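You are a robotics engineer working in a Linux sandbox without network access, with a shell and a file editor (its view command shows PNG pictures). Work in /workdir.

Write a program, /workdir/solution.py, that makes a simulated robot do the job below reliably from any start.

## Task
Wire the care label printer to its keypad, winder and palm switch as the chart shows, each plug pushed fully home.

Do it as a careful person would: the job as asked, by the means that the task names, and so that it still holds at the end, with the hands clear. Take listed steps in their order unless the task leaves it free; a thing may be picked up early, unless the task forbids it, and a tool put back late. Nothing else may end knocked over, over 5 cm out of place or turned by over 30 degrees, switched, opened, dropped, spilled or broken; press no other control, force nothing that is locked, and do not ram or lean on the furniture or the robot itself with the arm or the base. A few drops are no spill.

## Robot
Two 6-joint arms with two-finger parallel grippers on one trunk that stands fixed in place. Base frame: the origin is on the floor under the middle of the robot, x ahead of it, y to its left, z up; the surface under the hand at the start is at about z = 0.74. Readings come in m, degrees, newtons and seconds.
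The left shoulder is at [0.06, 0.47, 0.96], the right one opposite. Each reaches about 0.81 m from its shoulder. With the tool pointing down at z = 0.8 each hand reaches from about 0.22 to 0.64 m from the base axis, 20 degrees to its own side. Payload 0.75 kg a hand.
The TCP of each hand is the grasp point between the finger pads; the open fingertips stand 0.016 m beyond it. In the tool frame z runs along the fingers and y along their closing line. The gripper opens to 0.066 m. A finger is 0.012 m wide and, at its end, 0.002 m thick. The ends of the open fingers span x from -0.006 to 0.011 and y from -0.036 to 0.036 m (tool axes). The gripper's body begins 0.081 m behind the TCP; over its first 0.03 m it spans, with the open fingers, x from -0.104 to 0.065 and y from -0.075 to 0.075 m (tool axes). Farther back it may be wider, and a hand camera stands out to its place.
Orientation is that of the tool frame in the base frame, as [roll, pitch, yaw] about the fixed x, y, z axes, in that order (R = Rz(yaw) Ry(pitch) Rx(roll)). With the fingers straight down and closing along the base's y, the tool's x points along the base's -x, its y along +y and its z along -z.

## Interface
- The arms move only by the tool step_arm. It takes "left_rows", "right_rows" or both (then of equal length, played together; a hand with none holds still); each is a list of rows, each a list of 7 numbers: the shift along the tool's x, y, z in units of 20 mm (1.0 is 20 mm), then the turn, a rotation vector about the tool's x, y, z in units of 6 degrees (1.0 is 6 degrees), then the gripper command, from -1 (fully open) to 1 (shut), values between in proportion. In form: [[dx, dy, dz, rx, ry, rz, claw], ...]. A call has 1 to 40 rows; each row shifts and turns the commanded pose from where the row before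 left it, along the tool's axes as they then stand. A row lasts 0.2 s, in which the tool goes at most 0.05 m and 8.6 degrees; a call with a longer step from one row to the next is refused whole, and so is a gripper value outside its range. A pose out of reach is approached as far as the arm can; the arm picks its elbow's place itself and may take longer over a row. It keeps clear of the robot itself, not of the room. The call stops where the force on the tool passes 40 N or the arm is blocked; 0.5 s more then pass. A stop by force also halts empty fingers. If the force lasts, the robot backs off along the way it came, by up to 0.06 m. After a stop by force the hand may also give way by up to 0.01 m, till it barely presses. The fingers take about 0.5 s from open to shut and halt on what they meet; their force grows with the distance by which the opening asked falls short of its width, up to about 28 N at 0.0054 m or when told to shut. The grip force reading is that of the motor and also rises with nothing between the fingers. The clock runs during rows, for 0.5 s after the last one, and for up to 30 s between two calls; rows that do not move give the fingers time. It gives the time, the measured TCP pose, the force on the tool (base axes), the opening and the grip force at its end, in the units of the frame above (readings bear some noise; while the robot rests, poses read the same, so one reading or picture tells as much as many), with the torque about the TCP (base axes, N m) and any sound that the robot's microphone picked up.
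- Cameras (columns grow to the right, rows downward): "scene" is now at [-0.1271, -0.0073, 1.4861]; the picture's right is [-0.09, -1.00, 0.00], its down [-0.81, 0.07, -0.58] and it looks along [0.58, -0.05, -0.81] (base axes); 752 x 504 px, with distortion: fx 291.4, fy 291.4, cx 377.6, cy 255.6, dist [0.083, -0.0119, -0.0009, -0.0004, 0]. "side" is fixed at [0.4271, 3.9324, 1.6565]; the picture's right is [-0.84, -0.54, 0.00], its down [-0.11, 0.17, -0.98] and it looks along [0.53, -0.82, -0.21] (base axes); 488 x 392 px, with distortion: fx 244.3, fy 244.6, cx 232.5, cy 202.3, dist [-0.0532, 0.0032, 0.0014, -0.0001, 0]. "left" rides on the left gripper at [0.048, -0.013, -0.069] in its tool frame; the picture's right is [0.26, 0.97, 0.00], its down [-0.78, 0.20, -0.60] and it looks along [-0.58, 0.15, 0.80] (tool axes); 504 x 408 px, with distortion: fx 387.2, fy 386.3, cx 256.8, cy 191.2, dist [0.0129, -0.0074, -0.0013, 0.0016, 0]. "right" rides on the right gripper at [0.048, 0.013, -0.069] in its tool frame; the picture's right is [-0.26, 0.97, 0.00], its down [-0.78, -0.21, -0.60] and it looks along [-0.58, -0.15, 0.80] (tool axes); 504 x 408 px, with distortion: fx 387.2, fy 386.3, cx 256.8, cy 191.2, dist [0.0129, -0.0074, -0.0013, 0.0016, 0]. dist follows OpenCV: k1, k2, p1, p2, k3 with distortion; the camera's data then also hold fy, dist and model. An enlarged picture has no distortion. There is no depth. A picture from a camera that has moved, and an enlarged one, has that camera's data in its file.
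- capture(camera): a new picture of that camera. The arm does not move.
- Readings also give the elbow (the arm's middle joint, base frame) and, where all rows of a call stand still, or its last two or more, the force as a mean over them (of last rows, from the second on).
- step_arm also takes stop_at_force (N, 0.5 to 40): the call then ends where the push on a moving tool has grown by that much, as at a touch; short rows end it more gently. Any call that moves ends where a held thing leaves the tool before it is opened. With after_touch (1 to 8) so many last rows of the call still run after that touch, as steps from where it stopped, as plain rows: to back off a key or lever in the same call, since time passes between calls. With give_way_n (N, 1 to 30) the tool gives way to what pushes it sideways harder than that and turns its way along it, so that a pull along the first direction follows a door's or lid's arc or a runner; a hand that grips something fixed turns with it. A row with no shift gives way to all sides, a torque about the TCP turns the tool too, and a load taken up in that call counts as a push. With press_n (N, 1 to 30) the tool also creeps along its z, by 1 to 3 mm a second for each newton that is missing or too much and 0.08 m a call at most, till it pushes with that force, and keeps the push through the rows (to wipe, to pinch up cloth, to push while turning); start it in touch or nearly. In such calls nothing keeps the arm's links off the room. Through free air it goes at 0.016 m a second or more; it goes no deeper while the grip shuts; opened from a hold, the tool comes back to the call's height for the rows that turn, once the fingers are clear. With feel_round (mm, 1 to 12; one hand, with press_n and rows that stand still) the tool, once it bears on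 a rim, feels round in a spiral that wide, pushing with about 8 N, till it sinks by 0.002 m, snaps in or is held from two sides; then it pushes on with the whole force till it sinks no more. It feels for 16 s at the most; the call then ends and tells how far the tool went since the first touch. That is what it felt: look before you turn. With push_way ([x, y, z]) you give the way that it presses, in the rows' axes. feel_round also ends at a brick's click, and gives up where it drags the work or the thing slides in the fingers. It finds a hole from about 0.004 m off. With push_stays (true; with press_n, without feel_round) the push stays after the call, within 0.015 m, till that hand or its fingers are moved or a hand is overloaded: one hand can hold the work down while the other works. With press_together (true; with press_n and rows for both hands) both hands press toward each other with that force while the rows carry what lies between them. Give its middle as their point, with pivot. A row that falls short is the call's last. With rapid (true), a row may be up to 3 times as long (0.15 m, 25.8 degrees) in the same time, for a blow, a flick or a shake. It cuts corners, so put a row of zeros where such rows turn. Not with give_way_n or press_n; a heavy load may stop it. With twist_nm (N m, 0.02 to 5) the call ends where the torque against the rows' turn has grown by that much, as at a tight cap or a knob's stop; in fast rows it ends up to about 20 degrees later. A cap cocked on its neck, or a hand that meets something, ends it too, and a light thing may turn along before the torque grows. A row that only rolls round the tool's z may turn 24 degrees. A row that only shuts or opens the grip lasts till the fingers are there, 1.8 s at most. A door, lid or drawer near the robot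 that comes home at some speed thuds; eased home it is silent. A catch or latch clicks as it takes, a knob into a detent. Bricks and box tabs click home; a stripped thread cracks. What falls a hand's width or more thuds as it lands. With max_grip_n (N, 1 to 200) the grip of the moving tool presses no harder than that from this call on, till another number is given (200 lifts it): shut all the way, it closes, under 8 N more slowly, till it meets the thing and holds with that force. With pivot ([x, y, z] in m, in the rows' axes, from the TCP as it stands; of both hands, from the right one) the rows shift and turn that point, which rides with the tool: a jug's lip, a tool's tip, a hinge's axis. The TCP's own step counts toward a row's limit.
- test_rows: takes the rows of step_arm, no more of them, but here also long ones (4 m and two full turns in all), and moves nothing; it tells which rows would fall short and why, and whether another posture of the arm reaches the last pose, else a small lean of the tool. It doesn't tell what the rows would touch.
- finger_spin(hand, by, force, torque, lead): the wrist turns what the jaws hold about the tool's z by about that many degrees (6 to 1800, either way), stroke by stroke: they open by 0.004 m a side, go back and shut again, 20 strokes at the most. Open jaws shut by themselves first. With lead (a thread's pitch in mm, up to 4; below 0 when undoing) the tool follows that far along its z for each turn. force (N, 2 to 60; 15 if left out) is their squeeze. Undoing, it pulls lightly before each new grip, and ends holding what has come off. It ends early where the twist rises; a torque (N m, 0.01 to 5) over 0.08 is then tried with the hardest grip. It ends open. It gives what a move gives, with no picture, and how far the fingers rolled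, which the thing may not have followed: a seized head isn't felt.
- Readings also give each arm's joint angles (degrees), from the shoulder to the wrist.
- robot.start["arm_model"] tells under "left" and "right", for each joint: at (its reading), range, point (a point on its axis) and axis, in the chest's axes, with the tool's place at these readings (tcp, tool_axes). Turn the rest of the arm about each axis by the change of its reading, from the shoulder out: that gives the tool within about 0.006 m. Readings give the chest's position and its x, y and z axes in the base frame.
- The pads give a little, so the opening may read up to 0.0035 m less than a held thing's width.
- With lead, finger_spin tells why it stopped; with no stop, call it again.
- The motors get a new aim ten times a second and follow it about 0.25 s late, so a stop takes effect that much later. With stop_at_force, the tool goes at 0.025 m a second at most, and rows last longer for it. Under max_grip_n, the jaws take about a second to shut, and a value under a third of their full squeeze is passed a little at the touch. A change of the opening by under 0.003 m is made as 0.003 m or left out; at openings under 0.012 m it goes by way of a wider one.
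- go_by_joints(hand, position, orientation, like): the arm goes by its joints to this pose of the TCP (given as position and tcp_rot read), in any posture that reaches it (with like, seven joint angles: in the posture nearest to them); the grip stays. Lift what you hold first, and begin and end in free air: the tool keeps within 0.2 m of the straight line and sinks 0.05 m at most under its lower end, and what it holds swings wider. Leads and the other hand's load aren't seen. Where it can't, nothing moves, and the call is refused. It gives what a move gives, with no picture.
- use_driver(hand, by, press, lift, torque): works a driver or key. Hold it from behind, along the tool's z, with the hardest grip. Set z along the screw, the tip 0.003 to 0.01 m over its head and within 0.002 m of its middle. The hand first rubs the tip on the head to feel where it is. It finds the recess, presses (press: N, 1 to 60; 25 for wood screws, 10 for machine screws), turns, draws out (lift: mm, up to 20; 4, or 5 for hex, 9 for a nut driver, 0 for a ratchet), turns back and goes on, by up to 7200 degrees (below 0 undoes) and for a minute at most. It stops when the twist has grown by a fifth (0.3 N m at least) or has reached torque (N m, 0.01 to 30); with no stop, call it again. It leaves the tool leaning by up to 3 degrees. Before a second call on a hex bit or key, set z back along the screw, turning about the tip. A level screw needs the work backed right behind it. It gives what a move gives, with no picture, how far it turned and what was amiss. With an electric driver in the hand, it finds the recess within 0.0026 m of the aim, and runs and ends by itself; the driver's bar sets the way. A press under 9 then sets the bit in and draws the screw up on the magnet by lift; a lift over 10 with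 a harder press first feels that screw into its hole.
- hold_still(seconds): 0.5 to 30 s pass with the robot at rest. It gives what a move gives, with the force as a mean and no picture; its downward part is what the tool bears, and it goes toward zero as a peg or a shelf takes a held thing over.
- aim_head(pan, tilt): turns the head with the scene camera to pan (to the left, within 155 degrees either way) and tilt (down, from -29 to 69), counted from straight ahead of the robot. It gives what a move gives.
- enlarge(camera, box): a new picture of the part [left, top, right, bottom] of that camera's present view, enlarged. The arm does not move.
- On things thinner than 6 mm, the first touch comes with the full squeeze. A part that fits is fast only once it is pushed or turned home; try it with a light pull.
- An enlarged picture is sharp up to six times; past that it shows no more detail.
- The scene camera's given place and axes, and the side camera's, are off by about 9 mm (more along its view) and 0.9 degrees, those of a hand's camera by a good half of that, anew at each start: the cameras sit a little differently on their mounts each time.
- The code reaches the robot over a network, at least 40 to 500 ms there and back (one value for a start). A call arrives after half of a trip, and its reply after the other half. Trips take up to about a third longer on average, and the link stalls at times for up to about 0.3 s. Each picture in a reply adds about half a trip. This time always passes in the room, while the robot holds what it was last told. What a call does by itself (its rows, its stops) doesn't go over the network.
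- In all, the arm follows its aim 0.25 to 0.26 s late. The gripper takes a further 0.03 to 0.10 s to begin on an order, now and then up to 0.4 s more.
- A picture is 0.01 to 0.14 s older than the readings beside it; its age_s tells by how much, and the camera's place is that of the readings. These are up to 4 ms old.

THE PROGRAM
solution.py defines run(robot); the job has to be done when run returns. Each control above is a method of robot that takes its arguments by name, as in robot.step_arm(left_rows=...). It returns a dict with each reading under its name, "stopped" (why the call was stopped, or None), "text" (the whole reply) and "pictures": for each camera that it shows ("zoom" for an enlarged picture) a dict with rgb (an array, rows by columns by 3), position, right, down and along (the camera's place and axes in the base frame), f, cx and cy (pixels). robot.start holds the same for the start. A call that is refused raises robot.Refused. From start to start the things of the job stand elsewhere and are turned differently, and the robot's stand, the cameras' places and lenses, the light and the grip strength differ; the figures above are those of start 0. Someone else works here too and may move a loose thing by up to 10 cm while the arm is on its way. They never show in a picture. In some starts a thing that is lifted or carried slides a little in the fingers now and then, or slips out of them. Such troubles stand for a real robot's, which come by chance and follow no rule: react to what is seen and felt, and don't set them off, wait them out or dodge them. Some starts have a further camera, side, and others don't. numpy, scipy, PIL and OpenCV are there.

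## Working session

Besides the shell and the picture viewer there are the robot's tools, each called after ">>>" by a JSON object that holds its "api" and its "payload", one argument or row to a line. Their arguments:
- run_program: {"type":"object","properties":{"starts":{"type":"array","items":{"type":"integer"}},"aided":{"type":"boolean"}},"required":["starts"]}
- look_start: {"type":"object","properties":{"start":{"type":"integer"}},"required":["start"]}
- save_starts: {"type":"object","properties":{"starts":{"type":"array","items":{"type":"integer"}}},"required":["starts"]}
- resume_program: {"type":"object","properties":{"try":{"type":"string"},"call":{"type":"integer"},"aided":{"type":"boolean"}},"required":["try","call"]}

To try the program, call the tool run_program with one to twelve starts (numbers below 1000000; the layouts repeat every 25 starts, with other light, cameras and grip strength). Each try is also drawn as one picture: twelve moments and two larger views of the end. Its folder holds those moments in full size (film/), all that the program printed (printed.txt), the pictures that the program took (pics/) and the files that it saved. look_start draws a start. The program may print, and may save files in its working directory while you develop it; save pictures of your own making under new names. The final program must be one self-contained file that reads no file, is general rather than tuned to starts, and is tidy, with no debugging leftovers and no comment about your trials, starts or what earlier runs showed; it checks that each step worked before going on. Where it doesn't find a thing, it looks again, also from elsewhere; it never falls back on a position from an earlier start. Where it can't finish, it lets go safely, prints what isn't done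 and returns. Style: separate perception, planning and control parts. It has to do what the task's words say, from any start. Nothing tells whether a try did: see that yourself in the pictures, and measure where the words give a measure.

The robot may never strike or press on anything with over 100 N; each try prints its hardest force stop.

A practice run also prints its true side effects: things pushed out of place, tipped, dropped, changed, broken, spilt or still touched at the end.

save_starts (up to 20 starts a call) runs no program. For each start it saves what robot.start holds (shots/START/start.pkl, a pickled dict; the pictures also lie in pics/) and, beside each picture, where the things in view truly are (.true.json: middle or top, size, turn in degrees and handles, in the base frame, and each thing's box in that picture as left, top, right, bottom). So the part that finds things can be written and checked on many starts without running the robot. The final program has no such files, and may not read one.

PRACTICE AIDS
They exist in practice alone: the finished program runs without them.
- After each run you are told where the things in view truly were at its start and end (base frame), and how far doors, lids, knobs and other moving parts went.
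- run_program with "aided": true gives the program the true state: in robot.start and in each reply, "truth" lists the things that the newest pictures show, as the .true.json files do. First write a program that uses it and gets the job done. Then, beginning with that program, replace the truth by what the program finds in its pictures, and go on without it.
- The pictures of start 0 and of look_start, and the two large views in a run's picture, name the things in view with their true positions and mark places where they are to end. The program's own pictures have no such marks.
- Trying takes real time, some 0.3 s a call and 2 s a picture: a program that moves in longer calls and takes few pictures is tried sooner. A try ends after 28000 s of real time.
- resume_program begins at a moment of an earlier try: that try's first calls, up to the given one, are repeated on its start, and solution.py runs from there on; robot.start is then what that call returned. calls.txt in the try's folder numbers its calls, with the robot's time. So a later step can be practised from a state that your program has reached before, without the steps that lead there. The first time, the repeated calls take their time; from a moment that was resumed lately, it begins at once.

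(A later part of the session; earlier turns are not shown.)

View /workdir/v/m0.png

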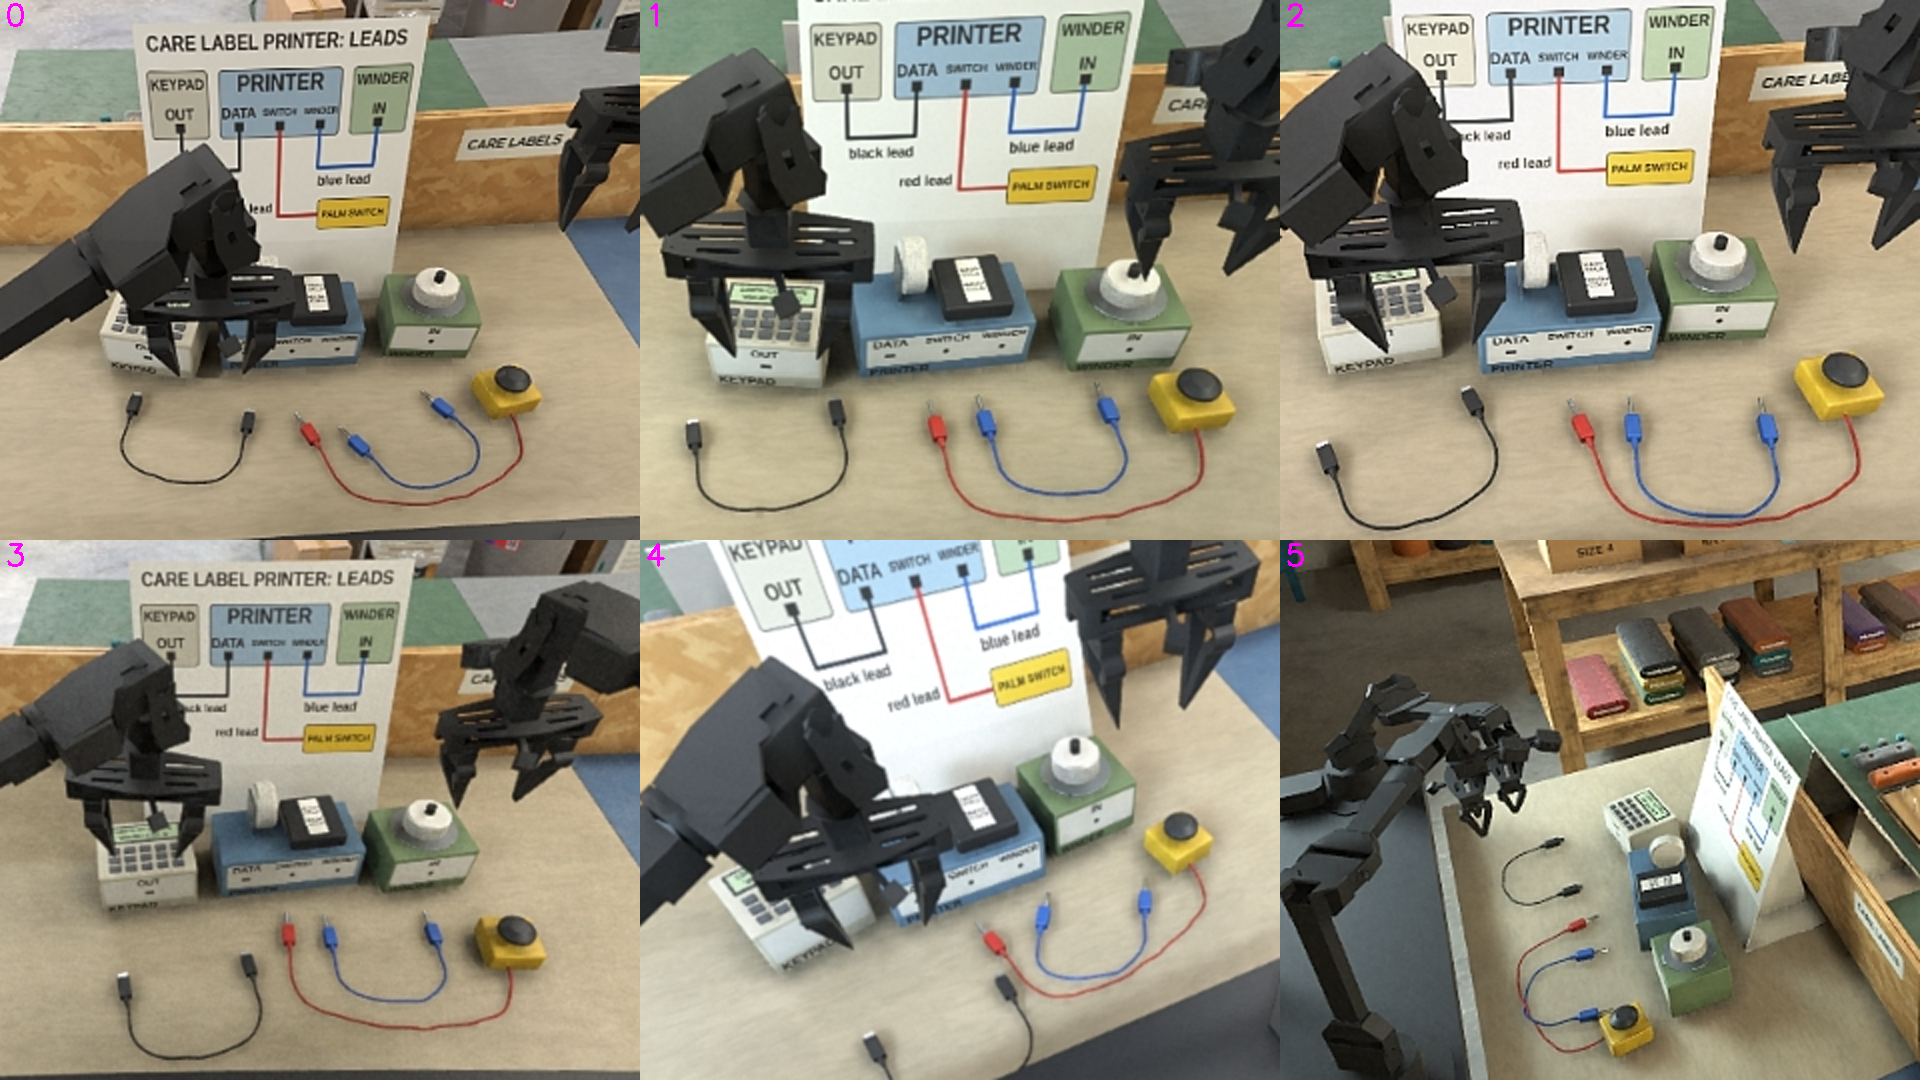

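View /workdir/v/m1.png

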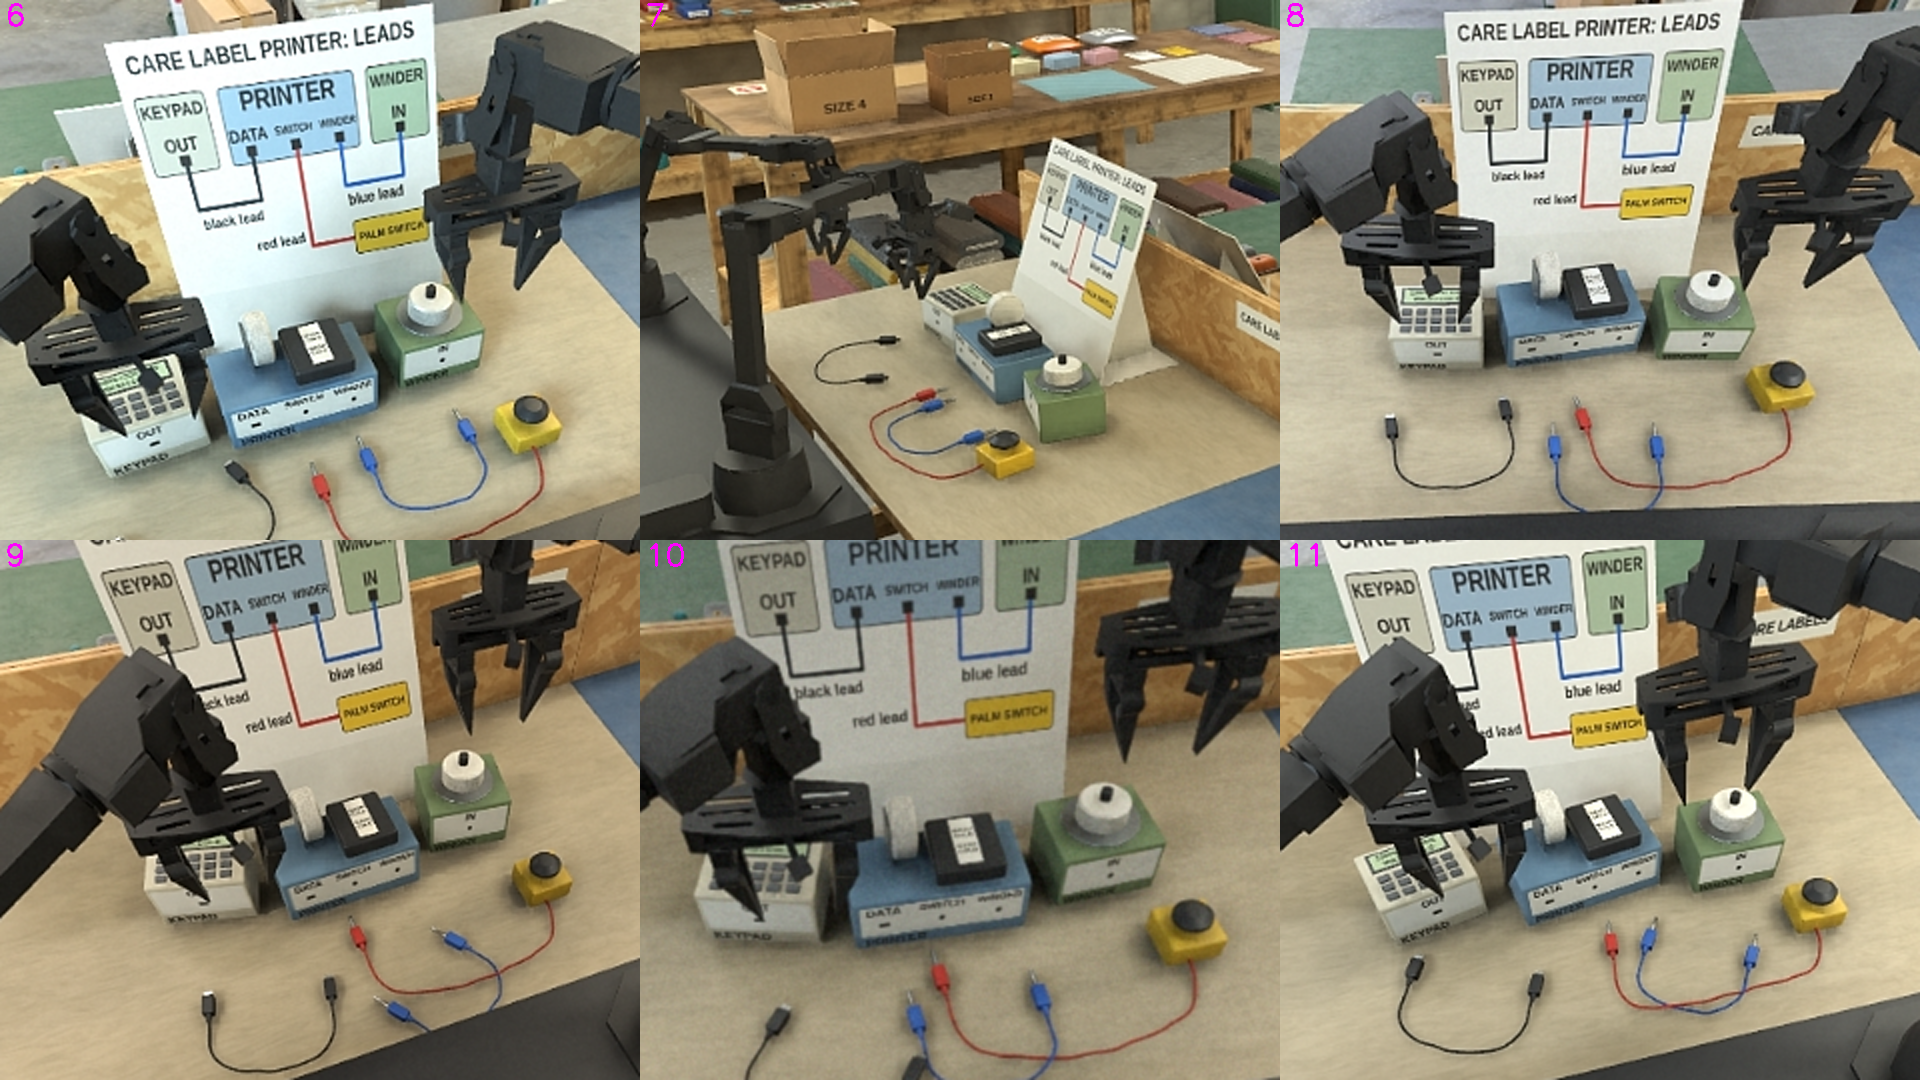

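```bash
cd /workdir; cat > dev/t.py <<'E'
import pickle,cv2,numpy as np,json,sys
for s in range(15):
    st=pickle.load(open(f'shots/{s}/start.pkl','rb'))
    t=json.load(open(f'shots/{s}/pics/000_scene.true.json'))
    print('==',s, list(st['pictures']), st['text'].split('\n')[-1], st['text'].split('\n')[-3], st['left_position'],st['right_position'])
    for c in st['pictures']:
        p=st['pictures'][c]; print('   ',c,p['rgb'].shape,p['position'],p['along'],p['f'],p['cx'],p['cy'],p.get('dist'),p.get('model'))
    for x in t['things']:
        if 'lead' in x['name']: continue
        print('     ',x['name'],x['centre'],x.get('yaw'),x.get('tilt'),x.get('size'))
E
python3 dev/t.py
```

```text
== 0 ['scene', 'right', 'left', 'side'] head pan, tilt: [-5.2, 54.3] chest position: [0.0, -0.0001, 0.9598] [0.2881, -0.005, 1.0407] [0.3613, -0.408, 1.1319]
    scene (504, 752, 3) [-0.1271 -0.0073  1.4861] [ 0.5811 -0.0532 -0.8121] 291.4 377.6 255.6 [ 0.083  -0.0119 -0.0009 -0.0004  0.    ] radial
    right (408, 504, 3) [ 0.314  -0.3947  1.2033] [ 0.5672 -0.1561 -0.8087] 387.2 256.8 191.2 [ 0.0129 -0.0074 -0.0013  0.0016  0.    ] radial
    left (408, 504, 3) [ 0.2404 -0.0173  1.1107] [ 0.571   0.1626 -0.8047] 387.2 256.8 191.2 [ 0.0129 -0.0074 -0.0013  0.0016  0.    ] radial
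    side (392, 488, 3) [0.4271 3.9324 1.6565] [ 0.5261 -0.8248 -0.2071] 244.3 232.5 202.3 [-0.0532  0.0032  0.0014 -0.0001  0.    ] radial
      black plug [0.463, 0.11, 0.747] -105.0 90 [0.018, 0.015, 0.055]
      black plug [0.415, -0.069, 0.747] -105.0 90 [0.018, 0.015, 0.055]
      blue plug [0.368, -0.231, 0.747] -57.0 90 [0.018, 0.015, 0.076]
      blue plug [0.431, -0.377, 0.747] -57.0 90 [0.018, 0.015, 0.076]
      red plug [0.396, -0.161, 0.747] -69.0 90 [0.018, 0.015, 0.076]
      palm switch [0.44, -0.484, 0.77] -79.0 0 [0.075, 0.075, 0.06]
      label keypad [0.589, 0.069, 0.782] -105.0 0 [0.15, 0.12, 0.085]
      label winder [0.594, -0.389, 0.807] -96.0 0 [0.14, 0.12, 0.135]
      care label printer [0.59, -0.152, 0.82] -91.0 0 [0.23, 0.12, 0.161]
== 1 ['scene', 'right', 'left', 'side'] head pan, tilt: [-1.3, 50.7] chest position: [0.0002, 0.0, 0.9599] [0.2855, 0.0397, 1.0645] [0.3451, -0.2997, 1.0877]
    scene (504, 752, 3) [-0.1226 -0.0019  1.4913] [ 0.6328 -0.0141 -0.7742] 363.0 377.6 255.6 [ 0.083  -0.0119 -0.0009 -0.0004  0.    ] radial
    right (408, 504, 3) [ 0.298  -0.2871  1.1589] [ 0.5692 -0.1569 -0.8072] 387.2 256.8 191.2 [ 0.0129 -0.0074 -0.0013  0.0016  0.    ] radial
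    left (408, 504, 3) [0.2386 0.0258 1.1344] [ 0.5714  0.1635 -0.8042] 387.2 256.8 191.2 [ 0.0129 -0.0074 -0.0013  0.0016  0.    ] radial
    side (392, 488, 3) [ 0.0511 -2.7306  2.2557] [ 0.4466  0.8139 -0.3717] 436.5 232.5 202.3 [-0.0532  0.0032  0.0014 -0.0001  0.    ] radial
      black plug [0.423, 0.178, 0.747] -80.0 90 [0.018, 0.015, 0.055]
      black plug [0.455, -0.004, 0.747] -80.0 90 [0.018, 0.015, 0.055]
      blue plug [0.441, -0.195, 0.747] -84.0 90 [0.018, 0.015, 0.076]
      blue plug [0.457, -0.354, 0.747] -84.0 90 [0.018, 0.015, 0.076]
      red plug [0.434, -0.131, 0.747] -83.0 90 [0.018, 0.015, 0.076]
      palm switch [0.454, -0.456, 0.77] -83.0 0 [0.075, 0.075, 0.06]
      label winder [0.58, -0.387, 0.807] -88.0 0 [0.14, 0.12, 0.135]
      label keypad [0.566, 0.081, 0.782] -96.0 0 [0.15, 0.12, 0.085]
      care label printer [0.586, -0.145, 0.82] -85.0 0 [0.23, 0.12, 0.161]
== 2 ['scene', 'right', 'left', 'side'] head pan, tilt: [-5.8, 46.0] chest position: [-0.0001, -0.0001, 0.96] [0.2883, 0.0107, 1.0697] [0.3296, -0.3275, 1.1016]
    scene (504, 752, 3) [-0.1181 -0.0091  1.4985] [ 0.6911 -0.0706 -0.7193] 370.2 377.6 255.6 [ 0.083  -0.0119 -0.0009 -0.0004  0.    ] radial
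    right (408, 504, 3) [ 0.2828 -0.3146  1.1725] [ 0.5661 -0.1582 -0.809 ] 387.2 256.8 191.2 [ 0.0129 -0.0074 -0.0013  0.0016  0.    ] radial
    left (408, 504, 3) [ 0.2407 -0.0033  1.1397] [ 0.5696  0.1624 -0.8058] 387.2 256.8 191.2 [ 0.0129 -0.0074 -0.0013  0.0016  0.    ] radial
    side (392, 488, 3) [ 0.0089 -1.9881  2.2266] [ 0.4823  0.7475 -0.4568] 415.9 232.5 202.3 [-0.0532  0.0032  0.0014 -0.0001  0.    ] radial
      black plug [0.39, 0.151, 0.747] -70.0 90 [0.018, 0.015, 0.055]
      black plug [0.453, -0.023, 0.747] -70.0 90 [0.018, 0.015, 0.055]
      blue plug [0.402, -0.215, 0.747] -98.0 90 [0.018, 0.015, 0.076]
      blue plug [0.385, -0.375, 0.747] -99.0 90 [0.018, 0.015, 0.076]
      red plug [0.409, -0.151, 0.747] -78.0 90 [0.018, 0.015, 0.076]
      palm switch [0.423, -0.477, 0.77] -84.0 0 [0.075, 0.075, 0.06]
      label winder [0.583, -0.357, 0.807] -94.0 0 [0.14, 0.12, 0.135]
      care label printer [0.559, -0.151, 0.82] -90.0 0 [0.23, 0.12, 0.161]
      label keypad [0.587, 0.09, 0.782] -84.0 0 [0.15, 0.12, 0.085]
== 3 ['scene', 'right', 'left', 'side'] head pan, tilt: [-2.3, 49.0] chest position: [0.0001, 0.0002, 0.9602] [0.3488, 0.0492, 1.03] [0.4136, -0.3356, 1.046]
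    scene (504, 752, 3) [-0.1207 -0.0035  1.4938] [ 0.6555 -0.0265 -0.7547] 297.2 377.6 255.6 [ 0.083  -0.0119 -0.0009 -0.0004  0.    ] radial
    right (408, 504, 3) [ 0.3671 -0.3227  1.1174] [ 0.567  -0.1533 -0.8094] 387.2 256.8 191.2 [ 0.0129 -0.0074 -0.0013  0.0016  0.    ] radial
    left (408, 504, 3) [0.3023 0.036  1.0997] [ 0.5715  0.1612 -0.8046] 387.2 256.8 191.2 [ 0.0129 -0.0074 -0.0013  0.0016  0.    ] radial
    side (392, 488, 3) [ 0.661  -2.6463  1.8966] [ 0.2903  0.9031 -0.3165] 316.2 232.5 202.3 [-0.0532  0.0032  0.0014 -0.0001  0.    ] radial
      black plug [0.341, 0.101, 0.747] -79.0 90 [0.018, 0.015, 0.055]
      black plug [0.377, -0.08, 0.747] -79.0 90 [0.018, 0.015, 0.055]
      blue plug [0.438, -0.208, 0.747] -88.0 90 [0.018, 0.015, 0.076]
      blue plug [0.443, -0.368, 0.747] -88.0 90 [0.018, 0.015, 0.076]
      red plug [0.443, -0.146, 0.747] -92.0 90 [0.018, 0.015, 0.076]
      label winder [0.587, -0.369, 0.807] -82.0 0 [0.14, 0.12, 0.135]
      palm switch [0.409, -0.47, 0.77] -92.0 0 [0.075, 0.075, 0.06]
      label keypad [0.551, 0.078, 0.782] -83.0 0 [0.15, 0.12, 0.085]
      care label printer [0.586, -0.149, 0.82] -83.0 0 [0.23, 0.12, 0.161]
== 4 ['scene', 'right', 'left', 'side'] head pan, tilt: [-26.9, 61.2] chest position: [0.0001, -0.0001, 0.96] [0.2869, -0.0203, 1.0034] [0.3418, -0.3206, 1.0961]
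    scene (504, 752, 3) [-0.1433 -0.0322  1.477 ] [ 0.4291 -0.2177 -0.8766] 312.1 377.6 255.6 [ 0.083  -0.0119 -0.0009 -0.0004  0.    ] radial
    right (408, 504, 3) [ 0.2949 -0.3071  1.1672] [ 0.5665 -0.1591 -0.8085] 387.2 256.8 191.2 [ 0.0129 -0.0074 -0.0013  0.0016  0.    ] radial
    left (408, 504, 3) [ 0.2391 -0.0338  1.0726] [ 0.5711  0.1636 -0.8044] 387.2 256.8 191.2 [ 0.0129 -0.0074 -0.0013  0.0016  0.    ] radial
    side (392, 488, 3) [ 0.1618 -3.5469  2.3396] [ 0.3774  0.8669 -0.3255] 437.2 232.5 202.3 [-0.0532  0.0032  0.0014 -0.0001  0.    ] radial
      black plug [0.325, 0.053, 0.747] -86.0 90 [0.018, 0.015, 0.055]
      black plug [0.339, -0.132, 0.747] -86.0 90 [0.018, 0.015, 0.055]
      blue plug [0.436, -0.231, 0.747] -124.0 90 [0.018, 0.015, 0.076]
      blue plug [0.398, -0.376, 0.747] -118.0 90 [0.018, 0.015, 0.076]
      red plug [0.425, -0.144, 0.747] -78.0 90 [0.018, 0.015, 0.076]
      label keypad [0.566, 0.074, 0.782] -76.0 0 [0.15, 0.12, 0.085]
      care label printer [0.56, -0.15, 0.82] -90.0 0 [0.23, 0.12, 0.161]
      palm switch [0.463, -0.467, 0.77] -80.0 0 [0.075, 0.075, 0.06]
      label winder [0.592, -0.358, 0.807] -85.0 0 [0.14, 0.12, 0.135]
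== 5 ['scene', 'right', 'left', 'side'] chest axes: [[1.0, -0.0002, 0.0], [0.0002, 1.0, 0.0], [0.0, 0.0, 1.0]] right_elbow: [0.098, -0.425, 1.2601] [0.3515, 0.0205, 1.0043] [0.2874, -0.2051, 1.1265]
    scene (504, 752, 3) [ 0.318  -1.7348  2.1833] [ 0.3878  0.7664 -0.5121] 472.7 377.6 255.6 [ 0.083  -0.0119 -0.0009 -0.0004  0.    ] radial
    right (408, 504, 3) [ 0.2403 -0.1918  1.1973] [ 0.5707 -0.1576 -0.8059] 387.2 256.8 191.2 [ 0.0129 -0.0074 -0.0013  0.0016  0.    ] radial
    left (408, 504, 3) [0.3046 0.0074 1.0738] [ 0.5707  0.161  -0.8052] 387.2 256.8 191.2 [ 0.0129 -0.0074 -0.0013  0.0016  0.    ] radial
    side (392, 488, 3) [-0.7636 -2.8073  2.309 ] [ 0.5616  0.7531 -0.3427] 516.5 232.5 202.3 [-0.0532  0.0032  0.0014 -0.0001  0.    ] radial
      black plug [0.412, 0.171, 0.747] -88.0 90 [0.018, 0.015, 0.055]
      black plug [0.417, -0.014, 0.747] -88.0 90 [0.018, 0.015, 0.055]
      blue plug [0.416, -0.221, 0.747] -101.0 90 [0.018, 0.015, 0.076]
      blue plug [0.391, -0.379, 0.748] -102.0 90 [0.018, 0.015, 0.076]
      red plug [0.419, -0.127, 0.747] -79.0 90 [0.018, 0.015, 0.076]
      label keypad [0.608, 0.094, 0.782] -80.0 0 [0.15, 0.12, 0.085]
      care label printer [0.587, -0.16, 0.82] -99.0 0 [0.23, 0.12, 0.161]
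== 6 ['scene', 'right', 'left', 'side'] head pan, tilt: [-20.2, 56.8] chest position: [0.0001, -0.0002, 0.96] [0.3506, 0.0307, 1.0039] [0.3793, -0.3476, 1.0405]
    scene (504, 752, 3) [-0.1345 -0.0266  1.4827] [ 0.5145 -0.189  -0.8364] 316.0 377.6 255.6 [ 0.083  -0.0119 -0.0009 -0.0004  0.    ] radial
    right (408, 504, 3) [ 0.3323 -0.335   1.1115] [ 0.5682 -0.155  -0.8081] 387.2 256.8 191.2 [ 0.0129 -0.0074 -0.0013  0.0016  0.    ] radial
    left (408, 504, 3) [0.3053 0.0171 1.0717] [ 0.5697  0.1619 -0.8058] 387.2 256.8 191.2 [ 0.0129 -0.0074 -0.0013  0.0016  0.    ] radial
    side (392, 488, 3) [ 0.7021 -2.5545  2.2548] [ 0.2845  0.8642 -0.4149] 317.3 232.5 202.3 [-0.0532  0.0032  0.0014 -0.0001  0.    ] radial
      black plug [0.376, 0.138, 0.747] -65.0 90 [0.018, 0.015, 0.055]
      black plug [0.454, -0.03, 0.747] -65.0 90 [0.018, 0.015, 0.055]
      blue plug [0.421, -0.216, 0.747] -90.0 90 [0.018, 0.015, 0.076]
      blue plug [0.421, -0.376, 0.747] -90.0 90 [0.018, 0.015, 0.076]
      red plug [0.398, -0.135, 0.747] -89.0 90 [0.018, 0.015, 0.076]
      palm switch [0.384, -0.461, 0.77] -89.0 0 [0.075, 0.075, 0.06]
      label keypad [0.575, 0.073, 0.782] -84.0 0 [0.15, 0.12, 0.085]
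      label winder [0.589, -0.382, 0.807] -90.0 0 [0.14, 0.12, 0.135]
      care label printer [0.56, -0.15, 0.82] -90.0 0 [0.23, 0.12, 0.161]
      wiring chart [0.767, -0.244, 0.935] -93.0 0 [0.42, 0.183, 0.39]
== 7 ['scene', 'right', 'left', 'side'] chest axes: [[1.0, 0.0, 0.0], [0.0, 1.0, 0.0], [0.0, 0.0, 1.0]] right_elbow: [0.1222, -0.4342, 1.257] [0.3457, 0.0689, 1.005] [0.3789, -0.286, 1.0464]
    scene (504, 752, 3) [-0.3639 -2.3756  1.8817] [ 0.5389  0.7876 -0.2987] 666.0 377.6 255.6 [ 0.083  -0.0119 -0.0009 -0.0004  0.    ] radial
    right (408, 504, 3) [ 0.3322 -0.2728  1.1176] [ 0.5674 -0.1571 -0.8084] 387.2 256.8 191.2 [ 0.0129 -0.0074 -0.0013  0.0016  0.    ] radial
    left (408, 504, 3) [0.2987 0.0554 1.0749] [ 0.571   0.1618 -0.8049] 387.2 256.8 191.2 [ 0.0129 -0.0074 -0.0013  0.0016  0.    ] radial
    side (392, 488, 3) [-0.7844 -2.7879  1.9959] [ 0.5784  0.7681 -0.2747] 516.5 232.5 202.3 [-0.0532  0.0032  0.0014 -0.0001  0.    ] radial
      black plug [0.48, 0.183, 0.747] -118.0 90 [0.018, 0.015, 0.055]
      black plug [0.394, 0.019, 0.747] -118.0 90 [0.018, 0.015, 0.055]
      blue plug [0.451, -0.158, 0.747] -86.0 90 [0.018, 0.015, 0.076]
      blue plug [0.462, -0.318, 0.747] -86.0 90 [0.018, 0.015, 0.076]
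      red plug [0.457, -0.107, 0.747] -85.0 90 [0.018, 0.015, 0.076]
      palm switch [0.461, -0.433, 0.77] -85.0 0 [0.075, 0.075, 0.06]
      label winder [0.616, -0.352, 0.807] -104.0 0 [0.14, 0.12, 0.135]
      label keypad [0.631, 0.132, 0.782] -86.0 0 [0.15, 0.12, 0.085]
      care label printer [0.609, -0.11, 0.82] -94.0 0 [0.23, 0.12, 0.161]
== 8 ['scene', 'right', 'left', 'side'] head pan, tilt: [-1.9, 56.8] chest position: [0.0001, 0.0, 0.9599] [0.3475, 0.0581, 1.0306] [0.3475, -0.3339, 1.0623]
    scene (504, 752, 3) [-0.1298 -0.0025  1.4827] [ 0.5473 -0.0178 -0.8367] 278.8 377.6 255.6 [ 0.083  -0.0119 -0.0009 -0.0004  0.    ] radial
    right (408, 504, 3) [ 0.3006 -0.3214  1.134 ] [ 0.5674 -0.1548 -0.8088] 387.2 256.8 191.2 [ 0.0129 -0.0074 -0.0013  0.0016  0.    ] radial
    left (408, 504, 3) [0.3005 0.044  1.1008] [ 0.569   0.1624 -0.8062] 387.2 256.8 191.2 [ 0.0129 -0.0074 -0.0013  0.0016  0.    ] radial
    side (392, 488, 3) [ 0.4527 -1.8096  2.3054] [ 0.3449  0.7721 -0.5338] 303.2 232.5 202.3 [-0.0532  0.0032  0.0014 -0.0001  0.    ] radial
      black plug [0.375, 0.146, 0.747] -81.0 90 [0.018, 0.015, 0.055]
      black plug [0.403, -0.037, 0.747] -81.0 90 [0.018, 0.015, 0.055]
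      blue plug [0.338, -0.111, 0.747] -91.0 90 [0.018, 0.015, 0.076]
      blue plug [0.331, -0.27, 0.748] -94.0 88 [0.018, 0.015, 0.076]
      red plug [0.389, -0.16, 0.747] -80.0 90 [0.018, 0.015, 0.076]
      label keypad [0.555, 0.07, 0.782] -91.0 0 [0.15, 0.12, 0.085]
      palm switch [0.424, -0.484, 0.77] -80.0 0 [0.075, 0.075, 0.06]
      label winder [0.557, -0.376, 0.807] -93.0 0 [0.14, 0.12, 0.135]
      care label printer [0.568, -0.151, 0.82] -82.0 0 [0.23, 0.12, 0.161]
== 9 ['scene', 'right', 'left', 'side'] head pan, tilt: [-20.7, 63.0] chest position: [0.0001, -0.0001, 0.9599] [0.3515, 0.0197, 1.0037] [0.4347, -0.3328, 1.0537]
    scene (504, 752, 3) [-0.1425 -0.0244  1.4748] [ 0.4241 -0.1606 -0.8913] 274.0 377.6 255.6 [ 0.083  -0.0119 -0.0009 -0.0004  0.    ] radial
    right (408, 504, 3) [ 0.3877 -0.3198  1.1246] [ 0.5686 -0.1556 -0.8077] 387.2 256.8 191.2 [ 0.0129 -0.0074 -0.0013  0.0016  0.    ] radial
    left (408, 504, 3) [0.3044 0.0069 1.0739] [ 0.5707  0.1635 -0.8048] 387.2 256.8 191.2 [ 0.0129 -0.0074 -0.0013  0.0016  0.    ] radial
    side (392, 488, 3) [ 0.3015 -2.9152  2.226 ] [ 0.3647  0.8612 -0.3539] 380.8 232.5 202.3 [-0.0532  0.0032  0.0014 -0.0001  0.    ] radial
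      black plug [0.384, 0.13, 0.747] -102.0 90 [0.018, 0.015, 0.055]
      black plug [0.346, -0.051, 0.747] -102.0 90 [0.018, 0.015, 0.055]
      blue plug [0.277, -0.131, 0.747] -55.0 90 [0.018, 0.015, 0.076]
      blue plug [0.368, -0.263, 0.747] -55.0 90 [0.018, 0.015, 0.076]
      red plug [0.436, -0.123, 0.747] -89.0 90 [0.018, 0.015, 0.076]
      palm switch [0.417, -0.448, 0.77] -89.0 0 [0.075, 0.075, 0.06]
      label winder [0.605, -0.378, 0.807] -98.0 0 [0.14, 0.12, 0.135]
      care label printer [0.562, -0.146, 0.82] -88.0 0 [0.23, 0.12, 0.161]
      label keypad [0.606, 0.075, 0.782] -104.0 0 [0.15, 0.12, 0.085]
      wiring chart [0.789, -0.15, 0.935] -90.0 0 [0.42, 0.183, 0.39]
== 10 ['scene', 'right', 'left', 'side'] head pan, tilt: [-9.6, 56.2] chest position: [-0.0002, -0.0001, 0.96] [0.3509, 0.0274, 1.0042] [0.4173, -0.3263, 1.0705]
    scene (504, 752, 3) [-0.1301 -0.013   1.4835] [ 0.5488 -0.0925 -0.8308] 367.1 377.6 255.6 [ 0.083  -0.0119 -0.0009 -0.0004  0.    ] radial
    right (408, 504, 3) [ 0.3703 -0.3129  1.1417] [ 0.567  -0.1578 -0.8085] 387.2 256.8 191.2 [ 0.0129 -0.0074 -0.0013  0.0016  0.    ] radial
    left (408, 504, 3) [0.3035 0.0149 1.0741] [ 0.5703  0.1608 -0.8056] 387.2 256.8 191.2 [ 0.0129 -0.0074 -0.0013  0.0016  0.    ] radial
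    side (392, 488, 3) [0.6356 3.9716 2.1396] [ 0.4903 -0.8078 -0.3273] 246.3 232.5 202.3 [-0.0532  0.0032  0.0014 -0.0001  0.    ] radial
      black plug [0.4, 0.084, 0.747] -123.0 90 [0.018, 0.015, 0.055]
      black plug [0.298, -0.07, 0.747] -122.0 90 [0.018, 0.015, 0.055]
      blue plug [0.383, -0.086, 0.747] -86.0 90 [0.018, 0.015, 0.076]
      blue plug [0.389, -0.246, 0.748] -88.0 90 [0.018, 0.015, 0.076]
      red plug [0.442, -0.127, 0.747] -87.0 90 [0.018, 0.015, 0.076]
      label keypad [0.595, 0.078, 0.782] -103.0 0 [0.15, 0.12, 0.085]
      palm switch [0.441, -0.453, 0.77] -86.0 0 [0.075, 0.075, 0.06]
      label winder [0.593, -0.371, 0.807] -85.0 0 [0.14, 0.12, 0.135]
      care label printer [0.561, -0.141, 0.82] -90.0 0 [0.23, 0.12, 0.161]
      wiring chart [0.789, -0.15, 0.935] -90.0 0 [0.42, 0.183, 0.39]
== 11 ['scene', 'right', 'left', 'side'] head pan, tilt: [-15.8, 60.4] chest position: [0.0001, 0.0, 0.96] [0.3518, 0.0158, 1.0039] [0.3395, -0.2437, 1.0749]
    scene (504, 752, 3) [-0.1371 -0.0198  1.478 ] [ 0.4759 -0.1347 -0.8691] 290.9 377.6 255.6 [ 0.083  -0.0119 -0.0009 -0.0004  0.    ] radial
    right (408, 504, 3) [ 0.2928 -0.2305  1.146 ] [ 0.5675 -0.1597 -0.8078] 387.2 256.8 191.2 [ 0.0129 -0.0074 -0.0013  0.0016  0.    ] radial
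    left (408, 504, 3) [0.3051 0.0023 1.074 ] [ 0.5686  0.1606 -0.8068] 387.2 256.8 191.2 [ 0.0129 -0.0074 -0.0013  0.0016  0.    ] radial
    side (392, 488, 3) [ 0.1536 -2.1793  2.1083] [ 0.4477  0.7923 -0.4144] 391.2 232.5 202.3 [-0.0532  0.0032  0.0014 -0.0001  0.    ] radial
      black plug [0.453, 0.139, 0.747] -114.0 90 [0.018, 0.015, 0.055]
      black plug [0.377, -0.03, 0.747] -114.0 90 [0.018, 0.015, 0.055]
      blue plug [0.426, -0.221, 0.747] -121.0 90 [0.018, 0.015, 0.076]
      blue plug [0.353, -0.363, 0.748] -121.0 88 [0.018, 0.015, 0.076]
      red plug [0.434, -0.159, 0.747] -98.0 90 [0.018, 0.015, 0.076]
      label keypad [0.581, 0.102, 0.782] -76.0 0 [0.15, 0.12, 0.085]
      care label printer [0.571, -0.145, 0.82] -81.0 0 [0.23, 0.12, 0.161]
      label winder [0.552, -0.386, 0.807] -91.0 0 [0.14, 0.12, 0.135]
      palm switch [0.407, -0.483, 0.77] -92.0 0 [0.075, 0.075, 0.06]
== 12 ['scene', 'right', 'left', 'side'] head pan, tilt: [-7.2, 51.3] chest position: [-0.0001, 0.0001, 0.96] [0.2877, -0.0039, 1.0043] [0.4172, -0.3857, 1.0685]
    scene (504, 752, 3) [-0.1239 -0.0105  1.4903] [ 0.6199 -0.0788 -0.7807] 378.2 377.6 255.6 [ 0.083  -0.0119 -0.0009 -0.0004  0.    ] radial
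    right (408, 504, 3) [ 0.3699 -0.3734  1.1401] [ 0.5674 -0.1531 -0.8091] 387.2 256.8 191.2 [ 0.0129 -0.0074 -0.0013  0.0016  0.    ] radial
    left (408, 504, 3) [ 0.24   -0.0177  1.0742] [ 0.5725  0.162  -0.8037] 387.2 256.8 191.2 [ 0.0129 -0.0074 -0.0013  0.0016  0.    ] radial
    side (392, 488, 3) [ 0.0628 -3.6091  1.8251] [ 0.398   0.8908 -0.2191] 443.4 232.5 202.3 [-0.0532  0.0032  0.0014 -0.0001  0.    ] radial
      black plug [0.395, 0.081, 0.747] -99.0 90 [0.018, 0.015, 0.055]
      black plug [0.365, -0.102, 0.747] -99.0 90 [0.018, 0.015, 0.055]
      blue plug [0.349, -0.22, 0.747] -65.0 90 [0.018, 0.015, 0.076]
      blue plug [0.42, -0.364, 0.747] -61.0 90 [0.018, 0.015, 0.076]
      red plug [0.407, -0.153, 0.747] -83.0 90 [0.018, 0.015, 0.076]
      palm switch [0.42, -0.478, 0.77] -84.0 0 [0.075, 0.075, 0.06]
      label winder [0.591, -0.397, 0.807] -104.0 0 [0.14, 0.12, 0.135]
      label keypad [0.577, 0.078, 0.782] -84.0 0 [0.15, 0.12, 0.085]
      care label printer [0.562, -0.157, 0.82] -95.0 0 [0.23, 0.12, 0.161]
      wiring chart [0.781, -0.19, 0.935] -91.0 0 [0.42, 0.183, 0.39]
== 13 ['scene', 'right', 'left', 'side'] head pan, tilt: [-26.9, 46.7] chest position: [-0.0001, -0.0, 0.96] [0.288, -0.0022, 1.0044] [0.3082, -0.336, 1.0876]
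    scene (504, 752, 3) [-0.1279 -0.0401  1.4973] [ 0.611  -0.3102 -0.7283] 309.6 377.6 255.6 [ 0.083  -0.0119 -0.0009 -0.0004  0.    ] radial
    right (408, 504, 3) [ 0.2615 -0.3227  1.1592] [ 0.5685 -0.158  -0.8073] 387.2 256.8 191.2 [ 0.0129 -0.0074 -0.0013  0.0016  0.    ] radial
    left (408, 504, 3) [ 0.241  -0.0155  1.0742] [ 0.5723  0.1605 -0.8041] 387.2 256.8 191.2 [ 0.0129 -0.0074 -0.0013  0.0016  0.    ] radial
    side (392, 488, 3) [0.5419 4.0402 1.6632] [ 0.5035 -0.8389 -0.2066] 243.5 232.5 202.3 [-0.0532  0.0032  0.0014 -0.0001  0.    ] radial
      black plug [0.418, 0.064, 0.747] -119.0 90 [0.018, 0.015, 0.055]
      black plug [0.328, -0.098, 0.747] -119.0 90 [0.018, 0.015, 0.055]
      blue plug [0.401, -0.218, 0.747] -108.0 90 [0.018, 0.015, 0.076]
      blue plug [0.352, -0.371, 0.747] -108.0 90 [0.018, 0.015, 0.076]
      red plug [0.384, -0.152, 0.747] -85.0 90 [0.018, 0.015, 0.076]
      palm switch [0.393, -0.478, 0.77] -85.0 0 [0.075, 0.075, 0.06]
      label keypad [0.583, 0.099, 0.782] -61.0 0 [0.15, 0.12, 0.085]
      care label printer [0.566, -0.164, 0.82] -98.0 0 [0.23, 0.12, 0.161]
      label winder [0.578, -0.378, 0.807] -88.0 0 [0.14, 0.12, 0.135]
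== 14 ['scene', 'right', 'left', 'side'] head pan, tilt: [-9.0, 46.0] chest position: [-0.0, -0.0, 0.9599] [0.2884, -0.003, 1.0245] [0.4034, -0.3761, 1.0895]
    scene (504, 752, 3) [-0.1188 -0.014   1.4984] [ 0.6858 -0.1091 -0.7195] 312.7 377.6 255.6 [ 0.083  -0.0119 -0.0009 -0.0004  0.    ] radial
    right (408, 504, 3) [ 0.3565 -0.3629  1.1611] [ 0.5668 -0.1541 -0.8093] 387.2 256.8 191.2 [ 0.0129 -0.0074 -0.0013  0.0016  0.    ] radial
    left (408, 504, 3) [ 0.2409 -0.0159  1.0945] [ 0.5715  0.1623 -0.8044] 387.2 256.8 191.2 [ 0.0129 -0.0074 -0.0013  0.0016  0.    ] radial
    side (392, 488, 3) [-0.2285 -2.542   2.0913] [ 0.4923  0.7985 -0.3464] 445.7 232.5 202.3 [-0.0532  0.0032  0.0014 -0.0001  0.    ] radial
      black plug [0.412, 0.093, 0.747] -80.0 90 [0.018, 0.015, 0.055]
      black plug [0.443, -0.089, 0.747] -80.0 90 [0.018, 0.015, 0.055]
      blue plug [0.419, -0.224, 0.747] -97.0 90 [0.018, 0.015, 0.076]
      blue plug [0.401, -0.383, 0.747] -97.0 90 [0.018, 0.015, 0.076]
      red plug [0.401, -0.145, 0.747] -89.0 90 [0.018, 0.015, 0.076]
      palm switch [0.387, -0.471, 0.77] -89.0 0 [0.075, 0.075, 0.06]
      label winder [0.58, -0.383, 0.807] -89.0 0 [0.14, 0.12, 0.135]
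      label keypad [0.552, 0.085, 0.782] -79.0 0 [0.15, 0.12, 0.085]
      care label printer [0.573, -0.145, 0.82] -79.0 0 [0.23, 0.12, 0.161]
```

```bash
cd /workdir
cat > solution.py <<'E'
import numpy as np, pickle, os, json
from scipy.spatial.transform import Rotation as Ro
np.set_printoptions(precision=4, suppress=True, linewidth=200)

def pose(r,h):
    return np.array(r[h+'_position']), Ro.from_euler('xyz', r[h+'_tcp_rot'], degrees=True).as_matrix()
def tool(yaw,pitch):
    return (Ro.from_euler('z',yaw,degrees=True)*Ro.from_euler('y',180-pitch,degrees=True)).as_matrix()
def rows(p,R,p1,R1,g,step=0.03,ang=6):
    rv=Ro.from_matrix(R.T@R1).as_rotvec()
    n=max(1,int(np.ceil(max(np.linalg.norm(p1-p)/step,np.degrees(np.linalg.norm(rv))/ang))))
    out=[];Rc=R
    for i in range(n):
        out.append([*map(float,Rc.T@(p1-p)/n/0.02),*map(float,np.degrees(rv)/n/6),g])
        Rc=Rc@Ro.from_rotvec(rv/n).as_matrix()
    return out
def run(robot):
    print(os.getcwd(), os.listdir('.'), os.path.exists('/workdir/dev'), [a for a in dir(robot) if a[0]!='_'])
    r=robot.start
    T={}
    for t in r['truth'] if isinstance(r['truth'],list) else r['truth']['things']: T.setdefault(t['name'],[]).append(t)
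    print(r['truth'])
    cmd={h:pose(r,h) for h in ('left','right')}
    def go(h,p,R,g=-1,show=False):
        nonlocal r
        p=np.array(p,float)
        r=robot.step_arm(**{h+'_rows':rows(*cmd[h],p,R,g)})
        cmd[h]=(p,R)
        pm,Rm=pose(r,h)
        print(h,'t',r['time'],'cmd',p,'err',(pm-p)*1000,np.degrees(Ro.from_matrix(Rm@R.T).as_rotvec()),r[h+'_ft_force'],r['stopped'],list(r.get('pictures',{})))
        if show: print(r['text'], list(r))
    go('left',[0.35,0.2,0.98],tool(0,20),show=True)
    go('right',[0.40,-0.15,0.95],tool(0,20))
    go('right',[0.44,-0.15,0.83],tool(0,25))
    go('right',[0.44,-0.15,0.83],tool(0,25))
    go('right',[0.44,-0.15,0.83],tool(0,25))
    z=robot.capture(camera='right'); print(z['text'],list(z))
    z=robot.enlarge(camera='right',box=[126,100,378,304]); print(z['text'],{k:(v if k!='rgb' else v.shape) for k,v in z['pictures']['zoom'].items()})
    z=robot.enlarge(camera='right',box=[0,0,504,408]); print(z['text'],{k:(v if k!='rgb' else v.shape) for k,v in z['pictures']['zoom'].items()})
    z=robot.enlarge(camera='right',box=[200,180,300,230]); print(z['text'],{k:(v if k!='rgb' else v.shape) for k,v in z['pictures']['zoom'].items()})
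    p=np.array([0.44,-0.15,0.83])
    for ax in (1,2,0):
        for s in [1]*5+[-1]*8:
            p=p.copy();p[ax]+=s*0.001
            go('right',p,tool(0,25))
    go('left',[0.47,0.09,0.84],tool(-15,20))
    robot.capture(camera='left')
    robot.enlarge(camera='left',box=[126,100,378,304])
    go('left',[0.47,0.11,0.80],tool(-15,0))
    robot.capture(camera='left')
    robot.enlarge(camera='left',box=[126,50,378,254])
    robot.enlarge(camera='scene',box=[300,160,540,300])
    robot.enlarge(camera='scene',box=[310,200,430,280])
E
```

```text
(no output)
```

>>> {"api": "run_program", "payload": {
  "starts": [0],
  "aided": true
}}

```text
start 0: the program ran to its end; ended at 46 s after 56 calls; force stops 0; side effects: none; picture: runs/003_start0/film.png
truly, at the start (base frame, m): black lead middle [0.353, 0.043, 0.743]; black plug middle [0.463, 0.11, 0.747], turned -105.0 degrees; black plug middle [0.415, -0.069, 0.747], turned -105.0 degrees; blue lead middle [0.32, -0.35, 0.743]; blue plug middle [0.368, -0.231, 0.747], turned -57.0 degrees; blue plug middle [0.431, -0.377, 0.747], turned -57.0 degrees; red lead middle [0.3, -0.339, 0.743]; red plug middle [0.396, -0.161, 0.747], turned -69.0 degrees; palm switch middle [0.44, -0.484, 0.77], turned -79.0 degrees; label keypad middle [0.589, 0.069, 0.782], turned -105.0 degrees; label winder middle [0.594, -0.389, 0.807], turned -96.0 degrees; care label printer middle [0.59, -0.152, 0.82], turned -91.0 degrees
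truly, at the end (base frame, m): black lead middle [0.353, 0.043, 0.743]; black plug middle [0.463, 0.11, 0.747], turned -105.0 degrees; black plug middle [0.415, -0.069, 0.747], turned -105.0 degrees; blue lead middle [0.32, -0.35, 0.743]; blue plug middle [0.368, -0.231, 0.747], turned -57.0 degrees; blue plug middle [0.431, -0.377, 0.747], turned -57.0 degrees; red lead middle [0.3, -0.339, 0.743]; red plug middle [0.396, -0.161, 0.747], turned -69.0 degrees; label keypad middle [0.589, 0.069, 0.782], turned -105.0 degrees; care label printer middle [0.59, -0.152, 0.82], turned -91.0 degrees; label winder middle [0.594, -0.389, 0.807], turned -96.0 degrees; palm switch middle [0.44, -0.484, 0.77], turned -79.0 degrees; wiring chart middle [0.782, -0.145, 0.935], turned -90.0 degrees
.0907  0.2933  0.1957] [3.6, 3.5, -3.1] None []
right t 25.7 cmd [ 0.44  -0.153  0.833] err [ 0.2 -1.  -6.4] [-1.0907  0.2933  0.1957] [4.3, 3.6, -2.2] None []
right t 26.6 cmd [ 0.44  -0.153  0.832] err [ 0.6 -0.6 -5.1] [-0.9988  0.1948  0.1368] [2.8, 4.3, -0.4] None []
right t 27.4 cmd [ 0.44  -0.153  0.831] err [ 0.5 -0.9 -4.5] [-0.9071  0.096   0.0782] [3.7, 5.0, -0.7] None []
right t 28.2 cmd [ 0.44  -0.153  0.83 ] err [ 0.5 -1.2 -3.8] [-0.9071  0.096   0.0782] [4.6, 4.1, -1.0] None []
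right t 29.1 cmd [ 0.44  -0.153  0.829] err [ 0.6 -1.9 -2.9] [-0.9071  0.096   0.0782] [3.5, 4.7, -0.7] None []
right t 29.9 cmd [ 0.44  -0.153  0.828] err [ 0.9 -1.7 -1.8] [-0.8157 -0.0036  0.1196] [0.9, 1.4, 0.6] None []
right t 30.7 cmd [ 0.44  -0.153  0.827] err [ 1.2 -1.1 -0.4] [-0.6338 -0.1022  0.1036] [-1.1, -0.8, 1.4] None []
right t 31.6 cmd [ 0.441 -0.153  0.827] err [ 0.3 -1.1 -0.4] [-0.6338 -0.1022  0.1036] [-0.6, -1.1, 1.8] None []
right t 32.4 cmd [ 0.442 -0.153  0.827] err [-0.4 -1.4 -0.4] [-0.6338 -0.1022  0.1036] [-4.0, -3.5, 1.8] None []
right t 33.2 cmd [ 0.443 -0.153  0.827] err [-0.6 -2.  -0.3] [-0.7244 -0.1025  0.0613] [-5.1, -5.2, 2.1] None []
right t 34.0 cmd [ 0.444 -0.153  0.827] err [-1.5 -1.7 -0.2] [-0.7243 -0.1032  0.1613] [-5.0, -5.7, 0.8] None []
right t 35.0 cmd [ 0.445 -0.153  0.827] err [-0.9 -0.6  0.5] [-0.5425 -0.2024  0.2455] [-5.4, -6.8, 1.5] None []
right t 35.9 cmd [ 0.444 -0.153  0.827] err [ 0.3 -0.4  0.3] [-0.5425 -0.2024  0.2455] [-2.9, -3.4, 0.8] None []
right t 36.7 cmd [ 0.443 -0.153  0.827] err [ 1.4 -0.5  0.3] [-0.5425 -0.2024  0.2455] [0.3, 0.0, 0.5] None []
right t 37.6 cmd [ 0.442 -0.153  0.827] err [ 2.4 -0.5  0.3] [-0.5426 -0.2019  0.1455] [-2.4, -1.9, 1.0] None []
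right t 38.4 cmd [ 0.441 -0.153  0.827] err [ 3.6 -0.7  0.3] [-0.4526 -0.3    -0.2125] [0.9, 1.2, 2.0] None []
right t 39.2 cmd [ 0.44  -0.153  0.827] err [ 3.  -0.8 -0.9] [-0.5433 -0.2    -0.2545] [2.9, 3.4, 0.5] None []
right t 40.0 cmd [ 0.439 -0.153  0.827] err [ 3.  -1.3 -1.6] [-0.6342 -0.1    -0.2964] [3.4, 3.7, 0.0] None []
right t 40.9 cmd [ 0.438 -0.153  0.827] err [ 3.6 -2.  -2.5] [-0.7247 -0.1006 -0.2387] [3.8, 3.7, 0.3] None []
right t 41.7 cmd [ 0.437 -0.153  0.827] err [ 2.5 -1.6 -3.7] [-0.8157 -0.0014 -0.1804] [3.9, 5.0, -1.2] None []
left t 43.9 cmd [0.47 0.09 0.84] err [-0.4  1.6  1.9] [-0.1952  0.3626 -0.0019] [-7.3, 7.7, 0.6] None []
left t 45.7 cmd [0.47 0.11 0.8 ] err [-1.  -0.6  1.6] [-0.5089  0.0315  0.2996] [-8.9, 7.9, 1.5] None []
```

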